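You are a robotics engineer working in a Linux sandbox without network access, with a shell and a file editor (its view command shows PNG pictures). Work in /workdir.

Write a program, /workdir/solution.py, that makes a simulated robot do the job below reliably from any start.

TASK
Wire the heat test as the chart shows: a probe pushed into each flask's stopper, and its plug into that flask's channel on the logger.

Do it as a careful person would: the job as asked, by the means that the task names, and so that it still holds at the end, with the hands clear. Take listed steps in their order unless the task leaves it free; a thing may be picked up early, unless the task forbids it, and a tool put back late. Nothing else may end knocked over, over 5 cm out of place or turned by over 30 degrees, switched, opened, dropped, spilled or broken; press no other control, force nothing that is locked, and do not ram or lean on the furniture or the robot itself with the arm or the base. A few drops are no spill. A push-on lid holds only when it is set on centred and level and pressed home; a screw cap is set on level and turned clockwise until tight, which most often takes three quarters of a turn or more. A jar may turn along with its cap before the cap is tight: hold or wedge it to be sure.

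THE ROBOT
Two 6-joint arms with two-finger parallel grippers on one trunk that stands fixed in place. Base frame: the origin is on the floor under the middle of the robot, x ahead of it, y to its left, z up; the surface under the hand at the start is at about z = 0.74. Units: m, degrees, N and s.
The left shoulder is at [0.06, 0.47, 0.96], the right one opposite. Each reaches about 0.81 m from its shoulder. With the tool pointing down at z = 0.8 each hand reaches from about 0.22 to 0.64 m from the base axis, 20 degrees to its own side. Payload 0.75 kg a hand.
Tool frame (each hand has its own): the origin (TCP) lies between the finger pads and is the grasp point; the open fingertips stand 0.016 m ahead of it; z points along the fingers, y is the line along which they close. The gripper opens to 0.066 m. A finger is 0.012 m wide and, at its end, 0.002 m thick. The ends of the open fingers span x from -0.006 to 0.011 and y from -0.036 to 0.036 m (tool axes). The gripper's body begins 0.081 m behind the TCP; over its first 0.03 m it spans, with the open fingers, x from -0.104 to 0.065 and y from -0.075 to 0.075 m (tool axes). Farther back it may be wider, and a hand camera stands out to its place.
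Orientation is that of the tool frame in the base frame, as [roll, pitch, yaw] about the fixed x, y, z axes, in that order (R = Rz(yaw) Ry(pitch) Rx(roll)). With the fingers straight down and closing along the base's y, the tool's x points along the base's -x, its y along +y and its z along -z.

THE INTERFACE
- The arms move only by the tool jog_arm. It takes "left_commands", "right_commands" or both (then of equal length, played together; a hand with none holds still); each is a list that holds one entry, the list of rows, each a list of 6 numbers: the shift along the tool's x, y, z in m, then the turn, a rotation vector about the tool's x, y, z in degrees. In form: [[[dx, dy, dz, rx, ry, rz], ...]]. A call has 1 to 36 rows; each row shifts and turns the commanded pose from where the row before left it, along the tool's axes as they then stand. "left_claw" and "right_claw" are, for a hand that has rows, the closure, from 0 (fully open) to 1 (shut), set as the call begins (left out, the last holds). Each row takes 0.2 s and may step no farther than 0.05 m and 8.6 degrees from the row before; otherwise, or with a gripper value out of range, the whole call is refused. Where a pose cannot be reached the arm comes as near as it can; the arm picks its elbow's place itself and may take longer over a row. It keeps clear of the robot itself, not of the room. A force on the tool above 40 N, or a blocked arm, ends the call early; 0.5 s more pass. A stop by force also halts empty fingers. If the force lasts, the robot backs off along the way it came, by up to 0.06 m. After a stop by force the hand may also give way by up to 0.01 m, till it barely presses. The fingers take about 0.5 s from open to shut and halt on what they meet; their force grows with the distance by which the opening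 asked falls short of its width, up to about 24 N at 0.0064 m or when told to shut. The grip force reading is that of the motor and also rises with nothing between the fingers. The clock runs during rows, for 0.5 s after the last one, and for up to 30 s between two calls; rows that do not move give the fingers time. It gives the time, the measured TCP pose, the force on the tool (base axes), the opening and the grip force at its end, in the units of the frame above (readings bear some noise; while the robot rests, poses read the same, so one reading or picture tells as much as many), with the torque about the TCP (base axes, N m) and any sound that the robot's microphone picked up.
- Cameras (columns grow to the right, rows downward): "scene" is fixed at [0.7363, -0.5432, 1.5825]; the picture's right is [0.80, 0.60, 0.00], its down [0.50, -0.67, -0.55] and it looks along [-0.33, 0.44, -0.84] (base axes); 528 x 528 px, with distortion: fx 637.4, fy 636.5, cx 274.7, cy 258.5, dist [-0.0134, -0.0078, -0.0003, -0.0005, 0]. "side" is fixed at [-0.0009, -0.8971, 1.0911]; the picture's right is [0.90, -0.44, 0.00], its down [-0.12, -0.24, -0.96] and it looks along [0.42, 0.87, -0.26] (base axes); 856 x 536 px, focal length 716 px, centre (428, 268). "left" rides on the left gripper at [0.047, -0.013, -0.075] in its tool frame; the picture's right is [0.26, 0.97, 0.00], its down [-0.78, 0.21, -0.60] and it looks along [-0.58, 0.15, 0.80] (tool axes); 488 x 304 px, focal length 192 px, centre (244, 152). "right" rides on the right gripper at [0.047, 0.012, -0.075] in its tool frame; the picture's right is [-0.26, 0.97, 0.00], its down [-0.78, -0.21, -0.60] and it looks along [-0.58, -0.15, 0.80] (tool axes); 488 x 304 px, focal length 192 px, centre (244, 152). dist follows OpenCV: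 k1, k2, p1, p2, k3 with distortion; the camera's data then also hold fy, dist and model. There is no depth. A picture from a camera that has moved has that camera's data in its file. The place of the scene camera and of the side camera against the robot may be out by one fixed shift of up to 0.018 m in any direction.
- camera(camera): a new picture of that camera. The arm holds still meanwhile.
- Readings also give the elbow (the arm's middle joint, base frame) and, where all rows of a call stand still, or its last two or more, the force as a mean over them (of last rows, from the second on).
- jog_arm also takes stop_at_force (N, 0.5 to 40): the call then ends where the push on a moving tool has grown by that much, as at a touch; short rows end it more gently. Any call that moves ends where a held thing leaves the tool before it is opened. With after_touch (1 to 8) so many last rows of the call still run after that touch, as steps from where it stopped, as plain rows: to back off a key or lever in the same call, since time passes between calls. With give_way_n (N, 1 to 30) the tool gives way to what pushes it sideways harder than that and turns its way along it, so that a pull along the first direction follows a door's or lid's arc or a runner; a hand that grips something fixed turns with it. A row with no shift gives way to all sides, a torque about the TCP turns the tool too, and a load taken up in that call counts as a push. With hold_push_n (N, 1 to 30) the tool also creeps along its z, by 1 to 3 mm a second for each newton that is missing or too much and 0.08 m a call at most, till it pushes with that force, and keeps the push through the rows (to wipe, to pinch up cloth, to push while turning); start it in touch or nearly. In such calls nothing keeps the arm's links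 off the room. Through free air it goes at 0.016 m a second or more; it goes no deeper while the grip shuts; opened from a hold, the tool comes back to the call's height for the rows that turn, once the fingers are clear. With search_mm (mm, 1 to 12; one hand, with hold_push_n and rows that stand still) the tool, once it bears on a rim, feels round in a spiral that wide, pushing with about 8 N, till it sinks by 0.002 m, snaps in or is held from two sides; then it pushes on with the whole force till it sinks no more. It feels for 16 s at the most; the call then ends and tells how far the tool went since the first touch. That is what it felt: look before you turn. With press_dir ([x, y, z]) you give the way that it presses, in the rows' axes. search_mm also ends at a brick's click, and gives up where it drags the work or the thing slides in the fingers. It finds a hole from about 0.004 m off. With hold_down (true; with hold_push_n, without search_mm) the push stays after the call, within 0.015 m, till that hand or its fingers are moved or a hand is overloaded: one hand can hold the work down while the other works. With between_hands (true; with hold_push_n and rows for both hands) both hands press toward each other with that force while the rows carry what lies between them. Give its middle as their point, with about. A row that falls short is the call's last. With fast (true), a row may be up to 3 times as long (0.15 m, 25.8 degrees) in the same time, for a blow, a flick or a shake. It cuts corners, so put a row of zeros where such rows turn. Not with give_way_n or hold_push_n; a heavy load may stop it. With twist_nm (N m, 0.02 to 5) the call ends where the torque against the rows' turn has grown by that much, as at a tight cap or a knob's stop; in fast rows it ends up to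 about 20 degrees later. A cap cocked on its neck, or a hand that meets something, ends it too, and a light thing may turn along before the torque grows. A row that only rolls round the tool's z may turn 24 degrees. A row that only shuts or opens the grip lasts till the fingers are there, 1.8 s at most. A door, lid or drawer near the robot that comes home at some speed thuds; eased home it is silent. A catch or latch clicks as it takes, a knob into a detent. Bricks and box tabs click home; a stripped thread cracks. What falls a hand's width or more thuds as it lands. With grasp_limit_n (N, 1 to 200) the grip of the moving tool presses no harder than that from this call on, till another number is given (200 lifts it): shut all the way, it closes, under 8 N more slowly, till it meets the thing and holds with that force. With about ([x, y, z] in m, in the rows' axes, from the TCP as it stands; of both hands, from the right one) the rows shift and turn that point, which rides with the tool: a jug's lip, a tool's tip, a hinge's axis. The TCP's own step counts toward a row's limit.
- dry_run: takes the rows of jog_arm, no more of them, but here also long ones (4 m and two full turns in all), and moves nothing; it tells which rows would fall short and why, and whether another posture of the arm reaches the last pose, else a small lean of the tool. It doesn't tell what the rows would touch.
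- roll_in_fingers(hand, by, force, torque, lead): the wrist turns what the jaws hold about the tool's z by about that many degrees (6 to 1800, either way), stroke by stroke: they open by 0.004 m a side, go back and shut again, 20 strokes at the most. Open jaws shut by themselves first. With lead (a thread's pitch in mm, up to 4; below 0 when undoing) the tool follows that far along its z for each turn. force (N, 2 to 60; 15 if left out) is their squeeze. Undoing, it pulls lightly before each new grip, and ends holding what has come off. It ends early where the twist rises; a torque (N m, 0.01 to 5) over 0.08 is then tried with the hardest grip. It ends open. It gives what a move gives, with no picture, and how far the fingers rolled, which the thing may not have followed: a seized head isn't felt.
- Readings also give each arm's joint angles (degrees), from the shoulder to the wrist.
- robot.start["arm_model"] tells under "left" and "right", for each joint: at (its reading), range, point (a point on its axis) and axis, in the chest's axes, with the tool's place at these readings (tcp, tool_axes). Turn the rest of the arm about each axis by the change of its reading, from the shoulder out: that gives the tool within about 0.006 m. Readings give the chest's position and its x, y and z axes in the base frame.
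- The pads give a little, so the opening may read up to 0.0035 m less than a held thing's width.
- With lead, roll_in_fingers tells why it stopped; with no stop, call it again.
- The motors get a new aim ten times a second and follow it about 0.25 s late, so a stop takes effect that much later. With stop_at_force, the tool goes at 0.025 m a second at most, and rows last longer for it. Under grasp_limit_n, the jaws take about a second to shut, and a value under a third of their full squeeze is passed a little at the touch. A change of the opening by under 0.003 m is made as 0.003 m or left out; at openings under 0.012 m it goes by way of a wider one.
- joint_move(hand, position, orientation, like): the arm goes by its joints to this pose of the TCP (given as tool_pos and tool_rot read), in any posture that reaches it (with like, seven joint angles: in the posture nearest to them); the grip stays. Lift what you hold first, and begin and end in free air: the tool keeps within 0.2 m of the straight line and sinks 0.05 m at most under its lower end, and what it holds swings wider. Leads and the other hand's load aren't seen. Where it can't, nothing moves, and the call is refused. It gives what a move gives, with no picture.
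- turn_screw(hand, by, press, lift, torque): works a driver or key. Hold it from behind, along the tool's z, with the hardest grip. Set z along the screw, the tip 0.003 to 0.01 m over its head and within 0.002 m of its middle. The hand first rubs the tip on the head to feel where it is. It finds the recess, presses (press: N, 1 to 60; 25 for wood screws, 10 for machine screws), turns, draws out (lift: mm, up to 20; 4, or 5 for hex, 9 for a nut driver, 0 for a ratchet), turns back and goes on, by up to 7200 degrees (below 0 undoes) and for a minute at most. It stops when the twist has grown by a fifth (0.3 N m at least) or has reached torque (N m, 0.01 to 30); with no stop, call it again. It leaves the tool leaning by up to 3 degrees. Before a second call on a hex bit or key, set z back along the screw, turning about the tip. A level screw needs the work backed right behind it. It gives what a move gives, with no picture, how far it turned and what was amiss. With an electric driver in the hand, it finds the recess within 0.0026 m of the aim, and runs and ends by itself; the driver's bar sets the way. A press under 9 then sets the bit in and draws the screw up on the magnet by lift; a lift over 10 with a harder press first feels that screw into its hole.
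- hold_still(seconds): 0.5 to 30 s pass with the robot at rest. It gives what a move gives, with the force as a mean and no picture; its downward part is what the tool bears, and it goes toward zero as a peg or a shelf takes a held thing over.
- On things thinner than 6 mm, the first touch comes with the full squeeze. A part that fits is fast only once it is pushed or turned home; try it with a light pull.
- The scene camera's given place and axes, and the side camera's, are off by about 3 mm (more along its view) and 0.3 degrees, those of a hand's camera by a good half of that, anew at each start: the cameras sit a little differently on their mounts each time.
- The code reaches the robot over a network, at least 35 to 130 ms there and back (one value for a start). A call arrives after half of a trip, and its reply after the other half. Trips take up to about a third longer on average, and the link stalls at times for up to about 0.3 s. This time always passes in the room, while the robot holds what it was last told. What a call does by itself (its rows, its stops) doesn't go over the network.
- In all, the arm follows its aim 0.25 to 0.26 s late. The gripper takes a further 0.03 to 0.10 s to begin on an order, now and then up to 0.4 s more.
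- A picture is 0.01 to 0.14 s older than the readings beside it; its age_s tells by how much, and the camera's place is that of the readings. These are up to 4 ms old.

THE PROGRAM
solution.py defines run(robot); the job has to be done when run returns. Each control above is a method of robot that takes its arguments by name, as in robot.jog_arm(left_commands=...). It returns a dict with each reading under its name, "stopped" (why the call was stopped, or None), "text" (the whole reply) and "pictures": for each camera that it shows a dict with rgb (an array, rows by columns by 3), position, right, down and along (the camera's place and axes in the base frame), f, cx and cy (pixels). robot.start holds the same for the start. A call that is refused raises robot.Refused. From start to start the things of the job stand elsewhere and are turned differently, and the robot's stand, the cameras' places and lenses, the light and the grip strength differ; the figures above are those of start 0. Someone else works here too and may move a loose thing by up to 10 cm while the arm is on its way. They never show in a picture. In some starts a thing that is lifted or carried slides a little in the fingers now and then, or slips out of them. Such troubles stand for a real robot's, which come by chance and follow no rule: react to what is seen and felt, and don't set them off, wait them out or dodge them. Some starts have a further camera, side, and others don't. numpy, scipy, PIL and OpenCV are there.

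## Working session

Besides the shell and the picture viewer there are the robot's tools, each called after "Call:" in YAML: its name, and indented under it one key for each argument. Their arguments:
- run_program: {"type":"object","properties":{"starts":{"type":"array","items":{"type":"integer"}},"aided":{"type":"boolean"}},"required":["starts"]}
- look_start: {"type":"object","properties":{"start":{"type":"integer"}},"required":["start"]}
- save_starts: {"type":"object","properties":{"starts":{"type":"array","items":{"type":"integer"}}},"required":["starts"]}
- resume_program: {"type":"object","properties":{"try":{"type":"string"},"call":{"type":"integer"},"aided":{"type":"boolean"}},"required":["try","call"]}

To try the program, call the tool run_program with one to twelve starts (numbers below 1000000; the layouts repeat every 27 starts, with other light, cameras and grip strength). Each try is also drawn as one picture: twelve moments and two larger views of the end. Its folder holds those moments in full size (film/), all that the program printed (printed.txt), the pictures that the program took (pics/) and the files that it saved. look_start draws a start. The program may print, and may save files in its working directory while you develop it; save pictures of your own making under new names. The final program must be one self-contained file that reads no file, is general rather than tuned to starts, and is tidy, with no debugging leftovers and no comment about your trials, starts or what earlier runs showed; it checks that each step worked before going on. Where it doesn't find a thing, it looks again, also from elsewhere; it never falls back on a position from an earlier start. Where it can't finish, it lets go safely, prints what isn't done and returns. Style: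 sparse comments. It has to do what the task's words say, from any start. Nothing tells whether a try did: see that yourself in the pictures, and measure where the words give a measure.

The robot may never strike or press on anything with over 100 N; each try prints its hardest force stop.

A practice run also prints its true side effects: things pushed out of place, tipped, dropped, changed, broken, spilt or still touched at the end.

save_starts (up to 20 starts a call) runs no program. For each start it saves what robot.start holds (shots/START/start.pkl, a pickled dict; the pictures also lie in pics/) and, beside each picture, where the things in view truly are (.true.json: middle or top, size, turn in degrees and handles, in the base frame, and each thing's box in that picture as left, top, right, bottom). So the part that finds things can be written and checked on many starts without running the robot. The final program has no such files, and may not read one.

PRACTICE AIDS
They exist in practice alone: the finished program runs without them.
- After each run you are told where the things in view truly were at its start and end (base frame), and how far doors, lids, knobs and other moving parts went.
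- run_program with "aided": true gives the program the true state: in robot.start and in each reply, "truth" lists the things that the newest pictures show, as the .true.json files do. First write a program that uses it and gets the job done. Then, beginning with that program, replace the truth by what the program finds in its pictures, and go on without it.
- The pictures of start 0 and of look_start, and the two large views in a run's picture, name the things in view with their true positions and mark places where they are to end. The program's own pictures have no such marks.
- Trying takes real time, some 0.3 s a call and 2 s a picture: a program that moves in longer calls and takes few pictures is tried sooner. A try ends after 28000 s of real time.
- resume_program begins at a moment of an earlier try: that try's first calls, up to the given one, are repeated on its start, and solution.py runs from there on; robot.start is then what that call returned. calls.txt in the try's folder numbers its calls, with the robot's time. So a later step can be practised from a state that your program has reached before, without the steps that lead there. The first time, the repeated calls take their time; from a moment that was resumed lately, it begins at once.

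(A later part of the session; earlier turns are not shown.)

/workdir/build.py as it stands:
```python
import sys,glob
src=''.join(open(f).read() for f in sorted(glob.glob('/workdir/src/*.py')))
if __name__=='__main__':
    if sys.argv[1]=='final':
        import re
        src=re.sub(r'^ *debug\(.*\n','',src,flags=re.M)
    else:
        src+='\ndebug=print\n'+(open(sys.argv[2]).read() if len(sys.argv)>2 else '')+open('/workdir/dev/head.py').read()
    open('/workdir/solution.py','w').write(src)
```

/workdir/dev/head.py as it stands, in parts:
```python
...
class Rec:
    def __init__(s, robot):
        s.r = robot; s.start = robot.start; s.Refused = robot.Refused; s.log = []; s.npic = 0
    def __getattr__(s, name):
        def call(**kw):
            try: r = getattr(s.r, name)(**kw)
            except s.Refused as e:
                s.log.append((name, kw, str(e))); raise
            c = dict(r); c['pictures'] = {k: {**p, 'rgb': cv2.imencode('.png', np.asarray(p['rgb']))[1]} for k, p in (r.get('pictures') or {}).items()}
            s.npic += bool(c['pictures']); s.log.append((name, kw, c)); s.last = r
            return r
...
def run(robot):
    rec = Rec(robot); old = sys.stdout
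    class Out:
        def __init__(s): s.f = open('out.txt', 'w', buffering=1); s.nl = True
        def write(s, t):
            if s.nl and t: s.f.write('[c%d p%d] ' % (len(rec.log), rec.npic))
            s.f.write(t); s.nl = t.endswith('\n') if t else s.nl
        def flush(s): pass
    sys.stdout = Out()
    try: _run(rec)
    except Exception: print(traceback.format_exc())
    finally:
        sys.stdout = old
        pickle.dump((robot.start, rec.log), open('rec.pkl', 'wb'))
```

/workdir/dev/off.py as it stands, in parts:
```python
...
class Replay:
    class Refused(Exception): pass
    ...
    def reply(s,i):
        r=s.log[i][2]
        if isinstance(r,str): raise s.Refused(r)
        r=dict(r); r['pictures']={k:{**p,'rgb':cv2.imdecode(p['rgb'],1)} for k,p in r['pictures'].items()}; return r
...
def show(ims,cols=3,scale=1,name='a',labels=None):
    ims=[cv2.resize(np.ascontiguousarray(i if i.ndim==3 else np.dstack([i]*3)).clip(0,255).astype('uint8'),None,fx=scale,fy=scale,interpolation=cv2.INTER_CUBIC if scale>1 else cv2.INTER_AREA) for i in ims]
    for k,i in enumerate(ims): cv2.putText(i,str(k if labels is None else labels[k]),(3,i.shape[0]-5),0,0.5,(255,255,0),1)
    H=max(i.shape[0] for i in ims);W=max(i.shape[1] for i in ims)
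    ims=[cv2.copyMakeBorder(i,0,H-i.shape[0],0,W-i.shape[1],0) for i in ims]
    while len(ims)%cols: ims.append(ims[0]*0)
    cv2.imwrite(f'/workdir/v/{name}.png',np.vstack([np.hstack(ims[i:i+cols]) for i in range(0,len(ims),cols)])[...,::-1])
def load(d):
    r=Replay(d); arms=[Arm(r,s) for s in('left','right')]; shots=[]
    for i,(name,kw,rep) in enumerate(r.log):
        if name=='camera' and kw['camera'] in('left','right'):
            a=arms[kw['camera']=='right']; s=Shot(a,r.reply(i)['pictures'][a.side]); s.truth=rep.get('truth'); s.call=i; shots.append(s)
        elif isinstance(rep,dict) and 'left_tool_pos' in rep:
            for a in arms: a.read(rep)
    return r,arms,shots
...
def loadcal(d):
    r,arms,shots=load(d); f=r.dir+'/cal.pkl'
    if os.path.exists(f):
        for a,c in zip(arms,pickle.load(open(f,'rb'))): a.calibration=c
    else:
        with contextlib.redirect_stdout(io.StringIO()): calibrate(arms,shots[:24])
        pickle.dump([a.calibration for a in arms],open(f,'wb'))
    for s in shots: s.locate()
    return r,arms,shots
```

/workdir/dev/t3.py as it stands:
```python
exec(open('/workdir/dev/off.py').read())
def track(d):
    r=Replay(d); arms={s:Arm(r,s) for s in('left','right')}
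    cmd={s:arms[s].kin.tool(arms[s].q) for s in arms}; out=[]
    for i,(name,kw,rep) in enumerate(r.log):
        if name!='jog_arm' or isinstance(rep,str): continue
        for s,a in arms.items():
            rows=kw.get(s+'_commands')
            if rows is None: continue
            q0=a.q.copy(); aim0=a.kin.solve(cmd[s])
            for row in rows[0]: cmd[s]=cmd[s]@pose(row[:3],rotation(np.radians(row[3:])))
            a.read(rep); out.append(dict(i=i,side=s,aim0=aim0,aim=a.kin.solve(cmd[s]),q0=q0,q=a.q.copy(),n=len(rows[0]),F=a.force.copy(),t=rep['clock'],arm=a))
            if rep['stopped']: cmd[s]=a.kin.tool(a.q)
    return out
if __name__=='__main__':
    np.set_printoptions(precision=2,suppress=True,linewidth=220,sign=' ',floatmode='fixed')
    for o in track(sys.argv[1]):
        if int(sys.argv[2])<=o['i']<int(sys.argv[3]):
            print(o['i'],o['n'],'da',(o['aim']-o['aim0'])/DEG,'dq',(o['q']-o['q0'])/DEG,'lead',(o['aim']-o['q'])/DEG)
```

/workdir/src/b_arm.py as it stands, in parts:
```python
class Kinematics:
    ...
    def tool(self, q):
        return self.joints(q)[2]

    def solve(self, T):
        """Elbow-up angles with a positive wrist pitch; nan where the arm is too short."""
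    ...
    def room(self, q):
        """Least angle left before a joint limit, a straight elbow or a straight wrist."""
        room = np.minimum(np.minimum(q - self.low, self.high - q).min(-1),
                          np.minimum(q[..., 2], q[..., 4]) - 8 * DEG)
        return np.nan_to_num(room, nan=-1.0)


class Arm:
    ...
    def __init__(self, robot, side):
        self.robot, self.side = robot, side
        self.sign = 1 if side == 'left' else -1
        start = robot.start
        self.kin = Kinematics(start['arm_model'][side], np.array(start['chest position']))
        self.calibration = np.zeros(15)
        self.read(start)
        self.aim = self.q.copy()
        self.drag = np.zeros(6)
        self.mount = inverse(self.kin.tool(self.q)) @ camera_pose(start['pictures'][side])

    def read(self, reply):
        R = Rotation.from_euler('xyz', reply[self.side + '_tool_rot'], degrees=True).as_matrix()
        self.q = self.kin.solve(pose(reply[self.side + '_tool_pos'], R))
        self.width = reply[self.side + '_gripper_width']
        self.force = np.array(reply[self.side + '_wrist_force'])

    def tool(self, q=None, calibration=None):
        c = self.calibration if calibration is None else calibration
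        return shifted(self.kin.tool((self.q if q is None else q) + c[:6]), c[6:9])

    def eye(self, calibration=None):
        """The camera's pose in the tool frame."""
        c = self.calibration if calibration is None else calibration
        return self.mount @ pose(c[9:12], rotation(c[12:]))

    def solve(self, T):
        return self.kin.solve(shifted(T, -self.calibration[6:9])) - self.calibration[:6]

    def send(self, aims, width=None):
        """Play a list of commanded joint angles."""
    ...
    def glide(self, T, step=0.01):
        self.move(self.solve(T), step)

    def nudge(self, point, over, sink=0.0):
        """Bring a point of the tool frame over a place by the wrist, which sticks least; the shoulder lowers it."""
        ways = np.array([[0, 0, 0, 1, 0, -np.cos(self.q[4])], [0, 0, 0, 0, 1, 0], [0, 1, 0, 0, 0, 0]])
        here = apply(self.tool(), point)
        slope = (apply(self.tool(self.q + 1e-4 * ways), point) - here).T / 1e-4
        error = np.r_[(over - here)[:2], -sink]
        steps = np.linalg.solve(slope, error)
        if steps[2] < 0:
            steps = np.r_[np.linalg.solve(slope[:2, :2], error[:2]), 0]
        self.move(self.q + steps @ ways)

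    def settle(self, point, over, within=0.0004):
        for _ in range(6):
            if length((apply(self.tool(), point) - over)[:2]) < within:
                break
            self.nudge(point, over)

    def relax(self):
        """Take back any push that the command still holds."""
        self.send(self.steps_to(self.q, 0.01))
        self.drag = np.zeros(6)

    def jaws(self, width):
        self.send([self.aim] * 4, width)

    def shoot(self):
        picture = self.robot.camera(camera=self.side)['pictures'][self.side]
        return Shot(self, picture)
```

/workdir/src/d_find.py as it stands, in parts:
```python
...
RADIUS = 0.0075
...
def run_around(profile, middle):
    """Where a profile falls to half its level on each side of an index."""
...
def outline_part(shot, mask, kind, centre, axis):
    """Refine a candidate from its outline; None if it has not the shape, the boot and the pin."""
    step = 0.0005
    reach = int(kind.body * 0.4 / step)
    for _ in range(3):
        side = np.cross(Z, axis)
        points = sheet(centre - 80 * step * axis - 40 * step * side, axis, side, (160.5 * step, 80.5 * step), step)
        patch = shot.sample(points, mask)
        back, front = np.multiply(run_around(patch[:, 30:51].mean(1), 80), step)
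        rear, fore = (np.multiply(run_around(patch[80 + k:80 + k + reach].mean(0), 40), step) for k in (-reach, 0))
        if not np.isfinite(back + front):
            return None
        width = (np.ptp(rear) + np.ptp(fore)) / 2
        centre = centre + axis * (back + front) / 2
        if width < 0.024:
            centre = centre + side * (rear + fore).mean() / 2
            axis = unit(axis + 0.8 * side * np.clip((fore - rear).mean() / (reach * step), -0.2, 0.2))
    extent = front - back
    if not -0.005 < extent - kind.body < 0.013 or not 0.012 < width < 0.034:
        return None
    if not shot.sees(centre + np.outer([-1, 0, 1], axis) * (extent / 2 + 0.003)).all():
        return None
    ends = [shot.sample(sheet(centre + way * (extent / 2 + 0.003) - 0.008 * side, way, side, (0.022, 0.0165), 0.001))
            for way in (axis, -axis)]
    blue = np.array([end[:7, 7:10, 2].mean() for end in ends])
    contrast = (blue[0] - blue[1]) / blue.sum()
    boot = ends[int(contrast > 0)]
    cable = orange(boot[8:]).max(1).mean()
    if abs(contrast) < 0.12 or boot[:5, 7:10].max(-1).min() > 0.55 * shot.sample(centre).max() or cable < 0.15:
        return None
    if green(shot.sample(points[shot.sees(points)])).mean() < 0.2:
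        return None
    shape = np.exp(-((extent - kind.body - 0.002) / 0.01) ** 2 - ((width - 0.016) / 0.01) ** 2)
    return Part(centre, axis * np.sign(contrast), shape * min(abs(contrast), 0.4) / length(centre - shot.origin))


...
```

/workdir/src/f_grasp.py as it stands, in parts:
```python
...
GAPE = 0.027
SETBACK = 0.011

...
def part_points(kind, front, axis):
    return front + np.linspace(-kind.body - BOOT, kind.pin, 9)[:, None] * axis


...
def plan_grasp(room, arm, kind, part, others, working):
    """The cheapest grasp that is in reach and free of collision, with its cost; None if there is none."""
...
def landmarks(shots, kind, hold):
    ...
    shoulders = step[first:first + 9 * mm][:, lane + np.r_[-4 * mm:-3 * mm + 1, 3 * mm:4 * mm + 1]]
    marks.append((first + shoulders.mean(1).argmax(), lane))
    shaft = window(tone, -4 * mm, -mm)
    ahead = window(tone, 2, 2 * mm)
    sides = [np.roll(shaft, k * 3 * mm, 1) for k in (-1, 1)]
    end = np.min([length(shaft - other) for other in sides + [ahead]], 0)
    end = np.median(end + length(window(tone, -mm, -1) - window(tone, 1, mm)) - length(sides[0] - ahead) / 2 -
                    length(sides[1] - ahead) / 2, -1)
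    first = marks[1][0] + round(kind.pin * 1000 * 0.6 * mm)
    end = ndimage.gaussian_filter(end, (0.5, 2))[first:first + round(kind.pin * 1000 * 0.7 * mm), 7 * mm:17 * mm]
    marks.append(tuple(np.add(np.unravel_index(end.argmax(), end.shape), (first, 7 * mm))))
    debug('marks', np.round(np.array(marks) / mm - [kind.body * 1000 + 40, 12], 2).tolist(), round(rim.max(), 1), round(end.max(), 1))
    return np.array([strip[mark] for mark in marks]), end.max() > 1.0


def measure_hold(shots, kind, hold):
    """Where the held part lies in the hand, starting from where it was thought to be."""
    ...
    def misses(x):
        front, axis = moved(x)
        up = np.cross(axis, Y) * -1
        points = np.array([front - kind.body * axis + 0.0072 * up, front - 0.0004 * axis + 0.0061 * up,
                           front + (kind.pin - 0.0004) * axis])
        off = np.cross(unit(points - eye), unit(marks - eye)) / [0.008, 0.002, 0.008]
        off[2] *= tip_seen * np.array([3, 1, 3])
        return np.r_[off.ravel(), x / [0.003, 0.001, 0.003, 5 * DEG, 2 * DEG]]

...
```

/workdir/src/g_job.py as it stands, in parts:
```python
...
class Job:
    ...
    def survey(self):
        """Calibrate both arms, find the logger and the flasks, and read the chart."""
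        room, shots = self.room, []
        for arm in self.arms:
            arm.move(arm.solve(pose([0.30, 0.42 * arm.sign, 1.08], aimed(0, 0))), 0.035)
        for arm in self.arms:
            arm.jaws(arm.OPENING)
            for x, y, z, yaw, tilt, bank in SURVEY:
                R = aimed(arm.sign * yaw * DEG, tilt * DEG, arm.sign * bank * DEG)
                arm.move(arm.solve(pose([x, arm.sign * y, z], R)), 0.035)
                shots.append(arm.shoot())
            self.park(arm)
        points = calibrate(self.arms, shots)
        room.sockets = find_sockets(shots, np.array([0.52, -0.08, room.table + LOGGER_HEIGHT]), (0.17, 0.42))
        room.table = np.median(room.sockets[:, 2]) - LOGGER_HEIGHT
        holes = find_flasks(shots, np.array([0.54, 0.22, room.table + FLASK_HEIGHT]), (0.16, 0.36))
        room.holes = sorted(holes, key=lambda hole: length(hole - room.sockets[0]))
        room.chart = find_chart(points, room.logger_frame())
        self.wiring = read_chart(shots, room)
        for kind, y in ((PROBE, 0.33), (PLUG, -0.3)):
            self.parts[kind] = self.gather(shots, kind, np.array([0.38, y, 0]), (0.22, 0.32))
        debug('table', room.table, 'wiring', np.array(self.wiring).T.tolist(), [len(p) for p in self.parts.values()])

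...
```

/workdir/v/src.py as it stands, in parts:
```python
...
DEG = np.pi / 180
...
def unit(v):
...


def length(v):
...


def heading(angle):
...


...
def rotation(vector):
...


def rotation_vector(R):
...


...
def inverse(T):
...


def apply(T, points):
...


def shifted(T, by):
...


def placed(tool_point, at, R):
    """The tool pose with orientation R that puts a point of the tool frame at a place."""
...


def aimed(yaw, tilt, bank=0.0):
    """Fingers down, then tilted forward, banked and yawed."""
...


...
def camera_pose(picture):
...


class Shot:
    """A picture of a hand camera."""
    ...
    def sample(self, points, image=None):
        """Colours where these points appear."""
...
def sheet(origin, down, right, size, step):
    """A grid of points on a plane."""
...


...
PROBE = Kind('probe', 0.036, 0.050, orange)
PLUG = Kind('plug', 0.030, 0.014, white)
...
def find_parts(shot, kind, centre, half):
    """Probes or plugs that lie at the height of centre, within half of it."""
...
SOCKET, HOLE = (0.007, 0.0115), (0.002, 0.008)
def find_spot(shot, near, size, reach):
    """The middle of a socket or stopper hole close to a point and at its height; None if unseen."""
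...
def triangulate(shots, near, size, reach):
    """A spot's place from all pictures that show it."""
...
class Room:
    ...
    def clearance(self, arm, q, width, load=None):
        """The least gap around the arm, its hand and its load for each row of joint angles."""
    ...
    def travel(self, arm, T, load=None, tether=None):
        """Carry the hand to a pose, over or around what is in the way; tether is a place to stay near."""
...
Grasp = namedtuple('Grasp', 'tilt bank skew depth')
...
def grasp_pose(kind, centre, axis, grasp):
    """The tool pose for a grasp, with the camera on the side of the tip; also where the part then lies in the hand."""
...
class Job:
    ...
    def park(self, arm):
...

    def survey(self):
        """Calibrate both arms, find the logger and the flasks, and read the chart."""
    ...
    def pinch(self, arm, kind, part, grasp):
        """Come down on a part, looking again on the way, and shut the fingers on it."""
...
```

```bash
cd /workdir && python3 - <<'E'
s=open('build.py').read()
s=s.replace("+open('/workdir/dev/head.py').read()","+open('/workdir/dev/head.py').read()+'\\nRESUME=%r\\n'%(sys.argv[3:] or None)").replace("(open(sys.argv[2]).read() if len(sys.argv)>2 else '')","(open(sys.argv[2]).read() if len(sys.argv)>2 and sys.argv[2]!='-' else '')")
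open('build.py','w').write(s)
s=open('dev/head.py').read()
s=s.replace("s.log = []; s.npic = 0\n","""s.log = []; s.npic = 0; s.old = []
        if RESUME:
            s.start, log = pickle.load(open('/workdir/runs/%s/rec.pkl' % RESUME[0], 'rb')); s.old = log[:int(RESUME[1])]
""").replace("""            try: r = getattr(s.r, name)(**kw)
""","""            if len(s.log) < len(s.old):
                entry = s.old[len(s.log)]; assert entry[0] == name, ('replay', len(s.log), entry[0], name); s.log.append(entry)
                if isinstance(entry[2], str): raise s.Refused(entry[2])
                for k, v in kw.items():
                    if k.endswith('commands') and (np.shape(v) != np.shape(entry[1][k]) or abs(np.array(v) - entry[1][k]).max() > 2e-3): print('REPLAY DIFFERS')
                r = dict(entry[2]); r['pictures'] = {k: {**p, 'rgb': cv2.imdecode(p['rgb'], 1)} for k, p in r['pictures'].items()}
                s.npic += bool(r['pictures']); s.last = r
                return r
            try: r = getattr(s.r, name)(**kw)
""").replace("pickle.dump((robot.start, rec.log)","pickle.dump((rec.start, rec.log)")
open('dev/head.py','w').write(s)

s=open('src/b_arm.py').read()
old=s[s.index('    def nudge('):s.index('    def relax(')]
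new='''    def settle(self, T, point, within, tries=3):
        """Correct until a point of the tool frame is where this pose puts it."""
        for _ in range(tries):
            if length(apply(self.tool(), point) - apply(T, point)) < within:
                break
            self.glide(T, 0.004)

'''
open('src/b_arm.py','w').write(s.replace(old,new))
s=open('src/f_grasp.py').read()
s=s.replace("SETBACK = 0.011","SETBACK = 0.0145")
s=s.replace("    first = marks[1][0] + round(kind.pin * 1000 * 0.6 * mm)\n","    end = end * np.exp(-(np.linspace(-12, 12, end.shape[1]) / 5) ** 2)\n    first = marks[1][0] + round(kind.pin * 1000 * 0.6 * mm)\n")
s=s.replace("/ [0.008, 0.002, 0.008]\n        off[2] *= tip_seen * np.array([3, 1, 3])","/ [0.02, 0.002, 0.02]\n        off[2] *= tip_seen * np.array([8, 1, 8])")
open('src/f_grasp.py','w').write(s)
E
cat > dev/e6.py <<'E'
def upright(yaw,hold):
    R=aimed(yaw,np.arctan2(hold.axis[0],hold.axis[2])); return rotation(np.cross(R@hold.axis,-Z))@R
def best_yaw(room,arm,hold,kind,P):
    tip=hold.front+kind.pin*hold.axis
    yaws=np.radians(np.arange(-70,71,5)); Rs=np.array([upright(y,hold) for y in yaws]); q=arm.solve(placed(tip,P,Rs)); q2=arm.solve(placed(tip,P-kind.pin*Z,Rs))
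    ok=np.minimum(arm.kin.room(q),arm.kin.room(q2)); c=np.where(ok>0,np.minimum(ok/DEG,25)-0.15*abs(yaws/DEG),-99); k=c.argmax(); print('yaw',yaws[k]/DEG,(q[k]/DEG).round(),room.clearance(arm,q2[k:k+1],0.013))
    return yaws[k]
def run(robot):
    job=Job(robot); job.survey(); room=job.room
    for arm,kind,P,size,aside in((job.right,PLUG,room.sockets[0],SOCKET,0.018),(job.left,PROBE,room.holes[1],HOLE,0.009)):
        parts=sorted(job.parts[kind],key=lambda p:-p.centre[0]); plans=[plan_grasp(room,arm,kind,p,[o for o in parts if o is not p],True) for p in parts]
        k=next(i for i,g in enumerate(plans) if g and g[1]<6)
        hold=job.pinch(arm,kind,parts[k],plans[k][0]); arm.glide(shifted(arm.tool(),0.06*Z)); hold=measure_hold([arm.shoot()],kind,hold)
        yaw=best_yaw(room,arm,hold,kind,P); R=upright(yaw,hold); tip=hold.front+kind.pin*hold.axis; fw=heading(yaw); sd=np.cross(Z,fw); load=part_points(kind,*hold)
        ray=R@unit(tip-arm.eye()[:3,3]); shots=[]
        for i,(a,b) in enumerate(((1,0.06),(-1,0.045),(1,0.03))):
            T=placed(tip,P+a*arm.sign*aside*sd-b*ray,R)
            if i==0: room.travel(arm,T,load)
            arm.glide(T); shots.append(arm.shoot()); s=find_spot(shots[-1],P,size,0.007); print('spot',None if s is None else (s-P)*1e3)
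        hold=measure_hold(shots,kind,hold); R=upright(yaw,hold); tip=hold.front+kind.pin*hold.axis
        print('tri',(triangulate(shots,P,size,0.007)-P)*1e3); H=shots[-1].origin+unit(s-shots[-1].origin)*(unit(s-shots[-1].origin)@(P-shots[-1].origin)); print('H',(H-P)*1e3)
        for off in ((0,0),(3,0),(-3,0),(0,3),(0,-3)):
            G=H+(off[0]*fw+off[1]*sd)/1e3
            arm.glide(placed(tip,G+0.012*Z,R)); arm.settle(placed(tip,G+0.005*Z,R),tip,0.001); arm.shoot()
            e=lambda:(np.array([fw,sd,Z])@(apply(arm.tool(),tip)-H)*1e3).round(1)
            e0=e(); t0=robot.last['clock']; lead=arm.aim-arm.q
            r=robot.jog_arm(**{arm.side+'_commands':[[[0]*6]*10]},hold_push_n=14 if off[0] or off[1] else 22,search_mm=5,press_dir=(arm.tool()[:3,:3].T@-Z).tolist()); arm.read(r); arm.aim=arm.q+lead
            print(off,e0,'->',e(),arm.force,round(r['clock']-t0,1),r['stopped'],[l for l in r['text'].split('\n') if not l.startswith(('left','right','chest','clock'))]); s=arm.shoot()
            if off==(0,0): print(r['text']); arm.send([arm.aim]*5); print('after',e(),arm.force)
            for _ in range(30):
                if e()[2]>6: break
                t=apply(arm.tool(),tip); arm.glide(placed(tip,np.r_[H[:2],t[2]+0.005],R),0.004); print('  up',e(),arm.force[2],end='')
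            print()
        arm.glide(placed(tip,H+0.005*Z,R)); r=robot.jog_arm(**{arm.side+'_commands':[[[0]*6]*10]},hold_push_n=22,search_mm=5,press_dir=(arm.tool()[:3,:3].T@-Z).tolist()); arm.read(r); arm.aim=arm.q.copy(); print('last',e())
        arm.shoot(); arm.jaws(0.03); arm.shoot(); T=arm.tool()
        for d in(0.02,0.05,0.09): arm.glide(shifted(T,-d*fw+0.3*d*Z)); arm.shoot()
        job.park(arm); robot.camera(camera='scene')
E
python3 build.py dev dev/e6.py 012_start15 54; sed -n 54,57p runs/012_start15/calls.txt
```

```text
54 70.7 s jog_arm
55 102.3 s jog_arm
56 105.8 s jog_arm
57 106.0 s camera
```

Call:
resume_program:
  try: "012_start15"
  call: 54
  aided: true

```text
start 15: the program ran to its end; ended at 133 s after 26 calls; force stops 0; side effects: heat lead plug is still touched; picture: runs/015_start15/film.png
truly, at the start (base frame, m): probe lead middle [0.276, 0.024, 0.743]; temperature probe middle [0.266, 0.368, 0.747], turned 1.0 degrees; logger plug middle [0.28, -0.299, 0.747], turned -179.0 degrees; probe lead middle [0.319, 0.042, 0.743]; temperature probe middle [0.317, 0.374, 0.747], turned 0.0 degrees; logger plug middle [0.317, -0.269, 0.747], turned 180.0 degrees; probe lead middle [0.359, 0.038, 0.743]; temperature probe middle [0.361, 0.382, 0.747], turned -1.0 degrees; logger plug middle [0.353, -0.285, 0.747], turned 179.0 degrees; probe lead middle [0.396, 0.069, 0.743]; temperature probe middle [0.399, 0.401, 0.747], turned -1.0 degrees; logger plug middle [0.389, -0.242, 0.747], turned 179.0 degrees; probe lead middle [0.463, 0.059, 0.743]; temperature probe middle [0.466, 0.403, 0.747], turned -1.0 degrees; logger plug middle [0.453, -0.264, 0.747], turned 179.0 degrees; test flask middle [0.545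, 0.152, 0.839], turned -90.0 degrees
truly, at the end (base frame, m): probe lead middle [0.276, 0.024, 0.743]; temperature probe middle [0.266, 0.368, 0.747], turned 1.0 degrees; logger plug middle [0.28, -0.299, 0.747], turned -179.0 degrees; probe lead middle [0.319, 0.042, 0.743]; temperature probe middle [0.317, 0.374, 0.747], turned 0.0 degrees; logger plug middle [0.317, -0.269, 0.747], turned 180.0 degrees; probe lead middle [0.359, 0.038, 0.743]; temperature probe middle [0.361, 0.382, 0.747], turned -1.0 degrees; logger plug middle [0.353, -0.285, 0.747], turned 179.0 degrees; probe lead middle [0.458, 0.125, 0.78]; temperature probe middle [0.403, 0.395, 0.748], turned -5.0 degrees; logger plug middle [0.532, -0.029, 0.818], turned 170.0 degrees; probe lead middle [0.463, 0.059, 0.743]; temperature probe middle [0.466, 0.403, 0.747], turned -1.0 degrees; logger plug middle [0.453, -0.264, 0.747], turned 179.0 degrees; temperature logger middle [0.553, -0.125, 0.765], turned -95.0 degrees
```

```bash
cd /workdir; cat runs/015*/out.txt | tail -n +7 | cut -c1-420
```

```text
[c54 p24] table 0.7420615496619771 wiring [[0, 1, 2, 3, 5], [3, 1, 4, 0, 2]] [5, 5]
[c57 p25] refind [-0.1383 -0.233   0.    ] 0.3335886547638531 2.6937141611521587
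[c59 p26] refind [-0.3787 -0.2761  0.    ] -0.05565180245473288 3.243820429746443
[c63 p26] down [ 0.6255  0.3504 -0.7232]
[c65 p27] width 0.0129
[c67 p28] marks [[-33.0, -0.75], [-0.75, -0.75], [11.0, -0.25]] 6.9 10.2
[c67 p28] hold [-1.4  0.  -3.5] [-0.5 -0.3] 0.9
[c67 p28] yaw 14.999999999999998 [ 51. -31.  64. -60.  30.  86.] [0.0018]
[c71 p29] spot [2.7937 0.6868 0.    ]
[c73 p30] spot [ 3.0563 -0.2862 -0.    ]
[c75 p31] spot [2.3983 0.8155 0.    ]
[c75 p31] marks [[-30.0, 0.25], [1.5, 0.25], [13.5, -0.5]] 7.3 14.7
[c75 p31] hold [-0.3 -0.2  0.2] [ 1.4 -1.1] 0.5
[c75 p31] tri [0. 0. 0.]
[c75 p31] H [0.3924 0.2341 0.9608]
[c80 p32] Traceback (most recent call last):
  File "solution.py", line 1082, in run
    try: _run(rec)
         ~~~~^^^^^
  File "solution.py", line 1034, in run
    e0=e(); t0=robot.last['clock']; lead=arm.aim-arm.q
               ~~~~~~~~~~^^^^^^^^^
KeyError: 'clock'
[c80 p32] 
```

```bash
cd /workdir && python3 - <<'E'
s=open('src/d_find.py').read()
s=s.replace("""        width = (np.ptp(rear) + np.ptp(fore)) / 2
""","""        eye = shot.origin - centre
        back, front = (end - np.sign(end) * 0.85 * RADIUS * abs(end - eye @ axis) / eye[2] for end in (back, front))
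        width = (np.ptp(rear) + np.ptp(fore)) / 2
""").replace("if not -0.005 < extent - kind.body < 0.013 or","if not -0.008 < extent - kind.body < 0.008 or").replace("((extent - kind.body - 0.002) / 0.01)","((extent - kind.body) / 0.01)")
s=s.replace("""    ends = [shot.sample(sheet(centre + way * (extent / 2 + 0.003) - 0.008 * side, way, side, (0.022, 0.0165), 0.001))
            for way in (axis, -axis)]""","""    ends = [shot.sample(sheet(centre + way * (abs(end) + 0.003) - 0.008 * side, way, side, (0.022, 0.0165), 0.001))
            for way, end in zip((-axis, axis), outline)][::-1]""")
s=s.replace("""        back, front = np.multiply(run_around(patch[:, 30:51].mean(1), 80), step)
""","""        outline = np.multiply(run_around(patch[:, 30:51].mean(1), 80), step)
""").replace("if not np.isfinite(back + front):","if not np.isfinite(outline.sum()):").replace("for end in (back, front))","for end in outline)")
open('src/d_find.py','w').write(s)
E
sed -i "s/t0=robot.last\['clock'\]/t0=[l[2]['clock'] for l in robot.log if 'clock' in l[2]][-1]/" dev/e6.py; python3 build.py dev dev/e6.py 012_start15 54
```

```text
(no output)
```

Call:
resume_program:
  try: "012_start15"
  call: 54
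  aided: true

```text
start 15: the program ran to its end; ended at 186 s after 51 calls; force stops 0; side effects: heat lead plug is still touched; picture: runs/016_start15/film.png
truly, at the start (base frame, m): probe lead middle [0.276, 0.024, 0.743]; temperature probe middle [0.266, 0.368, 0.747], turned 1.0 degrees; logger plug middle [0.28, -0.299, 0.747], turned -179.0 degrees; probe lead middle [0.319, 0.042, 0.743]; temperature probe middle [0.317, 0.374, 0.747], turned 0.0 degrees; logger plug middle [0.317, -0.269, 0.747], turned 180.0 degrees; probe lead middle [0.359, 0.038, 0.743]; temperature probe middle [0.361, 0.382, 0.747], turned -1.0 degrees; logger plug middle [0.353, -0.285, 0.747], turned 179.0 degrees; probe lead middle [0.396, 0.069, 0.743]; temperature probe middle [0.399, 0.401, 0.747], turned -1.0 degrees; logger plug middle [0.389, -0.242, 0.747], turned 179.0 degrees; probe lead middle [0.463, 0.059, 0.743]; temperature probe middle [0.466, 0.403, 0.747], turned -1.0 degrees; logger plug middle [0.453, -0.264, 0.747], turned 179.0 degrees; test flask middle [0.545, 0.152, 0.839], turned -90.0 degrees
truly, at the end (base frame, m): probe lead middle [0.276, 0.024, 0.743]; temperature probe middle [0.266, 0.368, 0.747], turned 1.0 degrees; logger plug middle [0.28, -0.299, 0.747], turned -179.0 degrees; probe lead middle [0.319, 0.042, 0.743]; temperature probe middle [0.317, 0.374, 0.747], turned 0.0 degrees; logger plug middle [0.317, -0.269, 0.747], turned 180.0 degrees; probe lead middle [0.359, 0.038, 0.743]; temperature probe middle [0.361, 0.382, 0.747], turned -1.0 degrees; logger plug middle [0.353, -0.285, 0.747], turned 179.0 degrees; probe lead middle [0.458, 0.126, 0.777]; temperature probe middle [0.403, 0.397, 0.748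], turned -5.0 degrees; logger plug middle [0.53, -0.028, 0.814], turned 172.0 degrees; probe lead middle [0.463, 0.059, 0.743]; temperature probe middle [0.466, 0.403, 0.747], turned -1.0 degrees; logger plug middle [0.453, -0.264, 0.747], turned 179.0 degrees; temperature logger middle [0.553, -0.125, 0.767], turned -94.0 degrees
```

```bash
cd /workdir; cat runs/016*/out.txt | tail -n +7 | cut -c1-420
```

```text
[c54 p24] table 0.7420615496619771 wiring [[0, 1, 2, 3, 5], [3, 1, 4, 0, 2]] [5, 5]
[c57 p25] refind [0.4922 0.0855 0.    ] -0.26076721865159347 2.705411752900386
[c59 p26] refind [-0.3218 -0.0367  0.    ] -0.13949121760764435 3.1857299750717765
[c63 p26] down [ 0.7344 -0.2569 -0.326 ]
[c65 p27] width 0.0129
[c67 p28] marks [[-33.0, -0.25], [-1.0, -0.25], [10.75, -0.75]] 6.8 10.1
[c67 p28] hold [-1.8 -0.3 -3. ] [-0.3 -1.1] 1.1
[c67 p28] yaw 14.999999999999998 [ 51. -32.  65. -61.  30.  88.] [0.0017]
[c71 p29] spot [2.8341 0.7419 0.    ]
[c73 p30] spot [ 3.1642 -0.234  -0.    ]
[c75 p31] spot [ 2.4361  0.8655 -0.    ]
[c75 p31] marks [[-30.0, 0.5], [1.25, 0.5], [13.5, -0.25]] 7.4 15.7
[c75 p31] hold [-0.6 -0.   0.7] [ 2.5 -0.9] 0.6
[c75 p31] tri [0. 0. 0.]
[c75 p31] H [0.3954 0.2737 0.9843]
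[c81 p32] (0, 0) [0.2 0.5 4.9] -> [-0.7  0.3 -8.7] [-3.8 -3.8  2.7] 15.6 stopped in row 10 (right hand): it sank and bears again, or is held from two sides; the commanded pose is now the measured one ['the right tool went since the first touch: [-0.0037, -0.0016, -0.011]', 'stopped in row 10 (right hand): it sank and bears again, or is held from two sides; the commanded pose is now the measured one']
[c82 p33] clock: 145.9
left_tool_pos: [0.2973, 0.4212, 1.0808]
left_tool_rot: [-178.9, 0.6, -180.0]
left_wrist_force: [0.3, -1.3, -0.7]
left_mean force: [0.26, -0.08, -0.03]
left_ft_torque: [-0.02, -0.05, 0.04]
left_gripper_width: 0.066
left_grasp_force: 0.1
left_joint angles: [10.8, -22.5, 0.0, 108.6, 0.9, 93.2, 10.8]
left_elbow: [0.0011, 0.481, 1.2601]
right_tool_pos: [0.5235, -0.0407, 0.8118]
right_tool_rot: [173.0, 53.8, -172.5]
right_wrist_force: [-3.8, -3.8, 2.7]
right_mean force: [-0.37, -0.7, 9.33]
right_ft_torque: [-0.06, 0.19, 0.13]
right_gripper_width: 0.0126
right_grasp_force: 32.6
right_joint angles: [51.3, 47.3, 0.0, 82.1, -86.1, 27.9, 113.1]
right_elbow: [0.2229, -0.266, 1.1189]
right joints allow a turn about the tool's z of: [60.0, -290.0]
the right tool went since the first touch: [-0.0037, -0.0016, -0.011]
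chest position: [-0.0002, -0.0001, 0.96]
chest axes: [[1.0, 0.0, 0.0002], [0.0, 1.0, 0.0001], [-0.0002, -0.0001, 1.0]]
stopped in row 10 (right hand): it sank and bears again, or is held from two sides; the commanded pose is now the measured one
[c83 p33] after [-0.6  0.3 -8.7] [-3.7 -3.   1.6]
[c84 p33]   up [-1.   0.3 -6.6] -4.3  up [-0.5  0.1 -6.1] -6.1  up [-0.7  0.1 -4.1] -8.4  up [ 1.4 -0.7  5.7] -4.7  up [ 0.9 -1.6 14.6] -3.3
[c93 p34] (3, 0) [3.3 0.9 5.3] -> [ 1.2  0.5 -6.5] [-2.1 -2.1  0.1] 15.9 stopped in row 10 (right hand): it sank and bears again, or is held from two sides; the commanded pose is now the measured one ['the right tool went since the first touch: [-0.0043, -0.0016, -0.0079]', 'stopped in row 10 (right hand): it sank and bears again, or is held from two sides; the commanded pose is now the measured one']
[c95 p35]   up [-0.8  0.  -5.7] -7.7  up [-1.1  0.  -6. ] -10.5  up [-2.1 -0.1 -6.1] -10.7  up [-1.3 -0.2 -5.3] -12.3  up [-2.  -0.3 -5.5] -14.6  up [-0.4 -0.3 -4. ] -14.5  up [-0.6 -0.4 -4. ] -17.2  up [-2.7 -0.4 -5.2] -17.6  up [-0.1 -0.8 -3. ] -18.8  up [-0.7 -0.8 -3.2] -20.8Traceback (most recent call last):
  File "solution.py", line 1084, in run
    try: _run(rec)
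         ~~~~^^^^^
  File "solution.py", line 1042, in run
    t=apply(arm.tool(),tip); arm.glide(placed(tip,np.r_[H[:2],t[2]+0.005],R),0.004); print('  up',e(),arm.force[2],end='')
                             ~~~~~~~~~^^^^^^^^^^^^^^^^^^^^^^^^^^^^^^^^^^^^^^^^^^^^^
  File "solution.py", line 205, in glide
    self.move(self.solve(T), step)
    ~~~~~~~~~^^^^^^^^^^^^^^^^^^^^^
  File "solution.py", line 202, in move
    self.send(self.steps_to(q + drag + keep * sag, step))
    ~~~~~~~~~^^^^^^^^^^^^^^^^^^^^^^^^^^^^^^^^^^^^^^^^^^^^
  File "solution.py", line 179, in send
    raise Trouble(f"the {self.side} arm was stopped ({reply['stopped'] or 'it fell short'})")
<run_path>.Trouble: the right arm was stopped (it fell short)
[c105 p35] 
```

```bash
cd /workdir && cp runs/012_start15/cal.pkl runs/016_start15/ && cat > dev/t2.py <<'E'
exec(open('/workdir/dev/off.py').read())
r,arms,shots=loadcal('16')
kind=PLUG;c=[0.391,-0.242]
hold=grasp_pose(kind,np.zeros(3),X,Grasp(41*DEG,0,0,0.0055))[1]
for i in (24,25,26):
    s=shots[i]; P=find_parts(s,kind,np.r_[c,0.7421+RADIUS],0.02)
    print(i,[(p.centre,p.axis) for p in P],'nominal centre',apply(s.tool,hold.front-kind.body/2*hold.axis),s.tool[:3,:3]@hold.axis,'eye',s.origin)
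for i in (26,27): measure_hold([shots[i]],kind,hold)
show([shots[i].rgb[0:220,140:330] for i in (26,27,31,32,33,34)],3,2)
E
python3 dev/t2.py
```

```text
24 [(array([ 0.3911, -0.2417,  0.7496]), array([-0.0156, -0.9999, -0.    ]))] nominal centre [ 0.3922 -0.2406  0.7986] [-0.0126 -0.9999 -0.0026] eye [ 0.3798 -0.2192  0.8949]
25 [(array([ 0.3908, -0.2418,  0.7496]), array([-0.0181, -0.9998, -0.    ]))] nominal centre [ 0.3923 -0.2416  0.7763] [-0.006 -1.     0.001] eye [ 0.3799 -0.2199  0.8726]
26 [(array([ 0.391 , -0.2417,  0.7496]), array([-0.0157, -0.9999, -0.    ]))] nominal centre [ 0.3923 -0.2438  0.7505] [-0.0243 -0.9997 -0.0018] eye [ 0.3802 -0.2222  0.8468]
marks [[-32.75, 0.5], [-0.75, 0.5], [10.75, 1.5]] 7.2 9.3
hold [-1.7  1.3 -2.9] [-1.1  0.7] 1.8
marks [[-33.0, -0.25], [-1.0, -0.25], [10.75, -0.75]] 6.8 10.1
hold [-1.8 -0.3 -3. ] [-0.3 -1.1] 1.1
```

View /workdir/v/a.png

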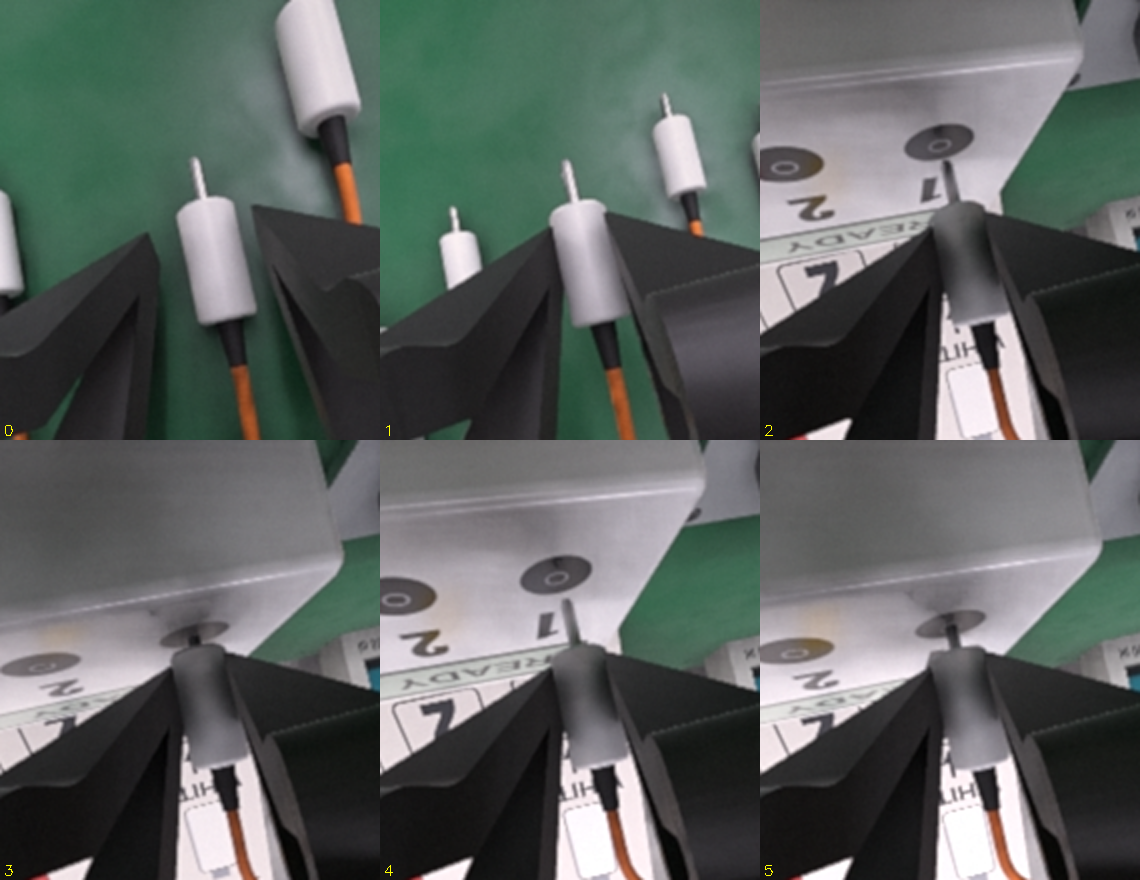

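```bash
cd /workdir && python3 dev/t3.py 16 57 68; cat > dev/t4.py <<'E'
exec(open('/workdir/dev/t3.py').read().split("if __name__")[0])
np.set_printoptions(precision=2,suppress=True,linewidth=220,sign=' ',floatmode='fixed')
r,arms,shots=load('12'); O={o['i']:o for o in track('12')}
for s in shots[20:36]+shots[48:58]:
    o=O.get(s.call-1)
    if o: print(s.call,o['n'],'pic-read',(s.q-o['q'])/DEG,(s.arm.kin.tool(s.q)-s.arm.kin.tool(o['q']))[:3,3]*1e3,'lead',(o['aim']-o['q'])/DEG)
print(r.log[63][2].keys(), r.log[63][2]['text'])
E
python3 dev/t4.py
```

```text
57 3 da [-0.21  2.95  0.21 -0.40 -2.30  1.30] dq [ 0.03  2.74 -0.04 -0.37 -2.31  0.89] lead [-0.12  0.52  0.55 -0.64 -0.32  0.42]
59 3 da [-0.24  2.79 -0.98  0.34 -2.00  1.34] dq [-0.06  2.81 -0.48 -0.07 -1.68  1.36] lead [-0.30  0.49  0.04 -0.23 -0.64  0.39]
60 2 da [-0.18  0.52  0.51  0.18 -0.66  0.17] dq [-0.04  0.51  0.01  0.03 -1.03  0.39] lead [-0.43  0.51  0.54 -0.08 -0.27  0.17]
61 3 da [-0.14 -1.44  0.08  0.15  0.52 -0.24] dq [-0.30  0.17 -0.09  0.37  0.37 -0.08] lead [-0.27 -1.10  0.70 -0.29 -0.12  0.01]
62 1 da [ 0.24 -0.30  0.16 -0.36  0.00 -0.16] dq [-0.01 -0.29  0.08 -0.10 -0.11 -0.01] lead [-0.02 -1.11  0.78 -0.55 -0.01 -0.14]
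64 4 da [ 0.00  0.00  0.00  0.00  0.00  0.00] dq [ 0.01 -0.07  0.04 -0.07  0.11 -0.15] lead [-0.03 -1.04  0.74 -0.48 -0.12  0.01]
65 6 da [ 0.10 -7.12  0.55  0.75  6.17 -2.94] dq [ 0.11 -6.88  0.49  0.39  5.76 -2.39] lead [-0.04 -1.28  0.80 -0.12  0.28 -0.54]
67 22 da [  6.91 -11.19   9.17 -37.44 -57.49 120.82] dq [  6.86 -11.13   9.06 -36.45 -56.50 119.62] lead [ 0.01 -1.33  0.91 -1.11 -0.70  0.66]
46 13 pic-read [-0.14 -0.22  0.08 -0.16  0.17 -0.38] [ 0.15 -1.56  1.30] lead [ 0.07  0.36 -0.11 -0.50  0.26 -0.35]
48 4 pic-read [-0.12 -0.15  0.05 -0.35 -0.02 -0.18] [ 1.09 -1.39  1.35] lead [ 0.06  0.58 -0.24 -0.54  0.18 -0.04]
50 5 pic-read [-0.20 -0.23  0.28  0.01 -0.09 -0.05] [ 0.48 -1.80  0.23] lead [ 0.22 -0.80  0.19 -0.09 -0.68  0.66]
52 7 pic-read [-0.09 -0.13  0.06 -0.00 -0.02  0.06] [ 0.35 -0.76  0.61] lead [-0.11 -0.60 -0.31  0.24 -0.08  0.45]
56 14 pic-read [-0.14 -0.11  0.13 -0.18 -0.02 -0.01] [ 0.82 -1.41  0.62] lead [ 0.11  0.39  0.12 -0.61 -0.24  0.33]
58 3 pic-read [-0.16 -0.20  0.23 -0.20 -0.08 -0.05] [ 0.83 -1.58  0.88] lead [ 0.05  0.51  0.61 -0.52 -0.19  0.33]
63 4 pic-read [-0.15 -0.26  0.32 -0.17 -0.12  0.00] [ 0.61 -1.61  1.06] lead [ 0.03 -0.88  0.37 -0.46 -0.31  0.28]
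65 4 pic-read [-0.14 -0.24  0.30 -0.19 -0.06  0.03] [ 0.52 -1.68  1.07] lead [ 0.04 -0.82  0.41 -0.48 -0.31  0.26]
67 7 pic-read [-0.15 -0.30  0.36 -0.20 -0.14 -0.08] [ 0.59 -1.82  1.09] lead [-0.06 -1.39  0.77 -0.27 -0.09  0.04]
71 1 pic-read [-0.05  0.13 -0.15  0.20 -0.05 -0.21] [ 0.41  0.18 -0.70] lead [-0.31  0.53  0.15 -0.40  0.10  0.37]
73 3 pic-read [-0.03  0.18 -0.22  0.03  0.10 -0.01] [ 0.79  0.08 -0.48] lead [-0.33  0.58 -0.43 -0.57 -0.35  0.55]
75 2 pic-read [-0.07  0.22 -0.27 -0.08  0.02  0.23] [ 1.18  0.16 -0.55] lead [-0.29  0.30  0.06 -0.97 -0.43  1.01]
77 2 pic-read [-0.07  0.16 -0.19  0.15 -0.01 -0.10] [ 0.71 -0.09 -0.78] lead [-0.27  0.34 -0.23 -0.35 -0.44  0.20]
87 1 pic-read [-0.04  0.15 -0.15 -0.06  0.07  0.05] [ 0.66 -0.21 -0.62] lead [ 0.07  0.57 -0.08 -0.52  0.60  0.32]
97 2 pic-read [-0.06  0.19 -0.22  0.08 -0.00 -0.12] [ 0.79  0.01 -0.79] lead [-0.29  0.53  0.98 -0.68 -0.51  0.79]
107 5 pic-read [-0.05  0.20 -0.32  0.27  0.03 -0.29] [ 0.85  0.33 -0.50] lead [-0.29  0.01  0.48 -0.06 -0.15 -0.22]
218 16 pic-read [ 0.02 -0.06  0.13  0.18 -0.10 -0.10] [ 0.12  0.51  0.08] lead [ 0.14  0.50 -0.03  0.86  0.10  0.02]
220 3 pic-read [ 0.01 -0.02  0.06  0.14 -0.05 -0.10] [ 0.20  0.25  0.09] lead [-0.21  0.79  0.38  0.79  0.21 -0.58]
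225 1 pic-read [ 0.01 -0.04  0.04  0.07 -0.07 -0.07] [ 0.20 -0.02  0.08] lead [ 0.28 -1.00  0.69  0.59 -0.10 -0.23]
227 4 pic-read [-0.02 -0.04  0.07  0.13 -0.03 -0.11] [ 0.08  0.12  0.18] lead [ 0.25 -0.87  0.64  0.65 -0.05 -0.26]
229 7 pic-read [ 0.01 -0.01  0.10  0.06 -0.08 -0.09] [-0.19  0.29 -0.22] lead [ 0.14 -0.70  0.31  0.01  0.60  0.12]
233 1 pic-read [ 0.01 -0.05  0.03  0.04  0.02 -0.09] [-0.03  0.30  0.29] lead [ 0.08 -0.84 -0.70  0.64  0.26 -0.19]
235 4 pic-read [ 0.04 -0.08  0.14  0.10 -0.11 -0.12] [ 0.06  0.44  0.09] lead [ 0.14  0.58 -0.35  0.74 -0.23 -0.56]
237 2 pic-read [ 0.03 -0.05  0.01 -0.08 -0.09  0.06] [ 0.07 -0.02  0.30] lead [ 0.18  0.46 -0.38  0.11 -0.17  0.10]
239 2 pic-read [-0.04 -0.11  0.11 -0.05 -0.01 -0.05] [-0.63 -0.03  0.25] lead [-0.09  0.34 -0.25  0.48 -0.16 -0.06]
253 1 pic-read [ 0.01 -0.09  0.11  0.04 -0.03 -0.09] [-0.22  0.32  0.20] lead [ 0.33  0.90  0.62 -0.26  0.30 -0.41]
dict_keys(['stopped', 'text', 'taken', 'truth', 'pictures']) taken
```

```bash
cd /workdir && python3 - <<'E'
s=open('src/b_arm.py').read()
s=s.replace("""        self.mount = inverse(self.kin.tool(self.q)) @ camera_pose(start['pictures'][side])
""","""        self.mount = None
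""").replace("""        return Shot(self, picture)
""","""        if self.mount is None:
            self.mount = inverse(self.kin.tool(self.q)) @ camera_pose(picture)
        return Shot(self, picture)
""")
open('src/b_arm.py','w').write(s)
s=open('src/g_job.py').read()
s=s.replace("""            arm.jaws(arm.OPENING)
            for x,""","""            arm.jaws(arm.OPENING)
            shots.append(arm.shoot())
            for x,""")
open('src/g_job.py','w').write(s)
s=open('dev/off.py').read()
s=s.replace("""a=arms[kw['camera']=='right']; s=Shot(a,r.reply(i)['pictures'][a.side]);""","""a=arms[kw['camera']=='right']; p=r.reply(i)['pictures'][a.side]
            if a.mount is None: a.mount=inverse(a.kin.tool(a.q))@camera_pose(p)
            s=Shot(a,p);""").replace("shots[:24]","shots[:26]")
open('dev/off.py','w').write(s)
s=open('dev/e6.py').read()
s=s[:s.index("        for off in ((0,0)")]+'''        e=lambda:(np.array([fw,sd,Z])@(apply(arm.tool(),tip)-H)*1e3).round(1)
        rot=lambda:(np.array([fw,sd,Z])@rotation_vector(arm.tool()[:3,:3]@R.T)/DEG).round(1)
        snd=lambda:[l for l in robot.last['text'].split('\\n') if not l.startswith(('left','right','chest','clock'))]
        for off in ((0,0),(1.5,0),(-1.5,0),(0,1.5),(0,-1.5),(0,0)):
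            G=H+(off[0]*fw+off[1]*sd)/1e3
            arm.glide(placed(tip,G+0.010*Z,R)); arm.settle(placed(tip,G+0.005*Z,R),tip,0.001); path=[e()]; push=0
            for k in range(12):
                t=apply(arm.tool(),tip); sink=0.002 if push<0.005 else 0.0003
                arm.glide(placed(tip,np.r_[G[:2],t[2]-sink],R),0.004); push=max(0,push+sink-(t[2]-apply(arm.tool(),tip)[2])); path.append(e())
                if e()[2]<-3.5: break
            print(off,' '.join(str(p.tolist()) for p in path),arm.force); arm.shoot()
            if e()[2]<-3.5 and off==(0,0) and k_done[0]: break
            k_done[0]=True
            for _ in range(6):
                if e()[2]>4: break
                t=apply(arm.tool(),tip); arm.glide(placed(tip,t+0.005*Z,R),0.004)
        k_done[0]=False; G=apply(arm.tool(),tip)
        for k in range(45):
            t=apply(arm.tool(),tip); arm.glide(placed(tip,np.r_[G[:2],t[2]-0.003],R),0.004); print('  ',e(),rot(),arm.force,snd())
            if arm.force[2]>24: break
        s=arm.shoot(); arm.relax(); s=arm.shoot(); print('relaxed',e(),rot()); arm.jaws(0.03); arm.shoot(); T=arm.tool()
        for d in(0.02,0.05,0.09): arm.glide(shifted(T,-d*fw+0.3*d*Z)); arm.shoot()
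        job.park(arm); robot.camera(camera='scene')
k_done=[False]
'''
open('dev/e7.py','w').write(s)
E
python3 build.py dev dev/e7.py
```

```text
(no output)
```

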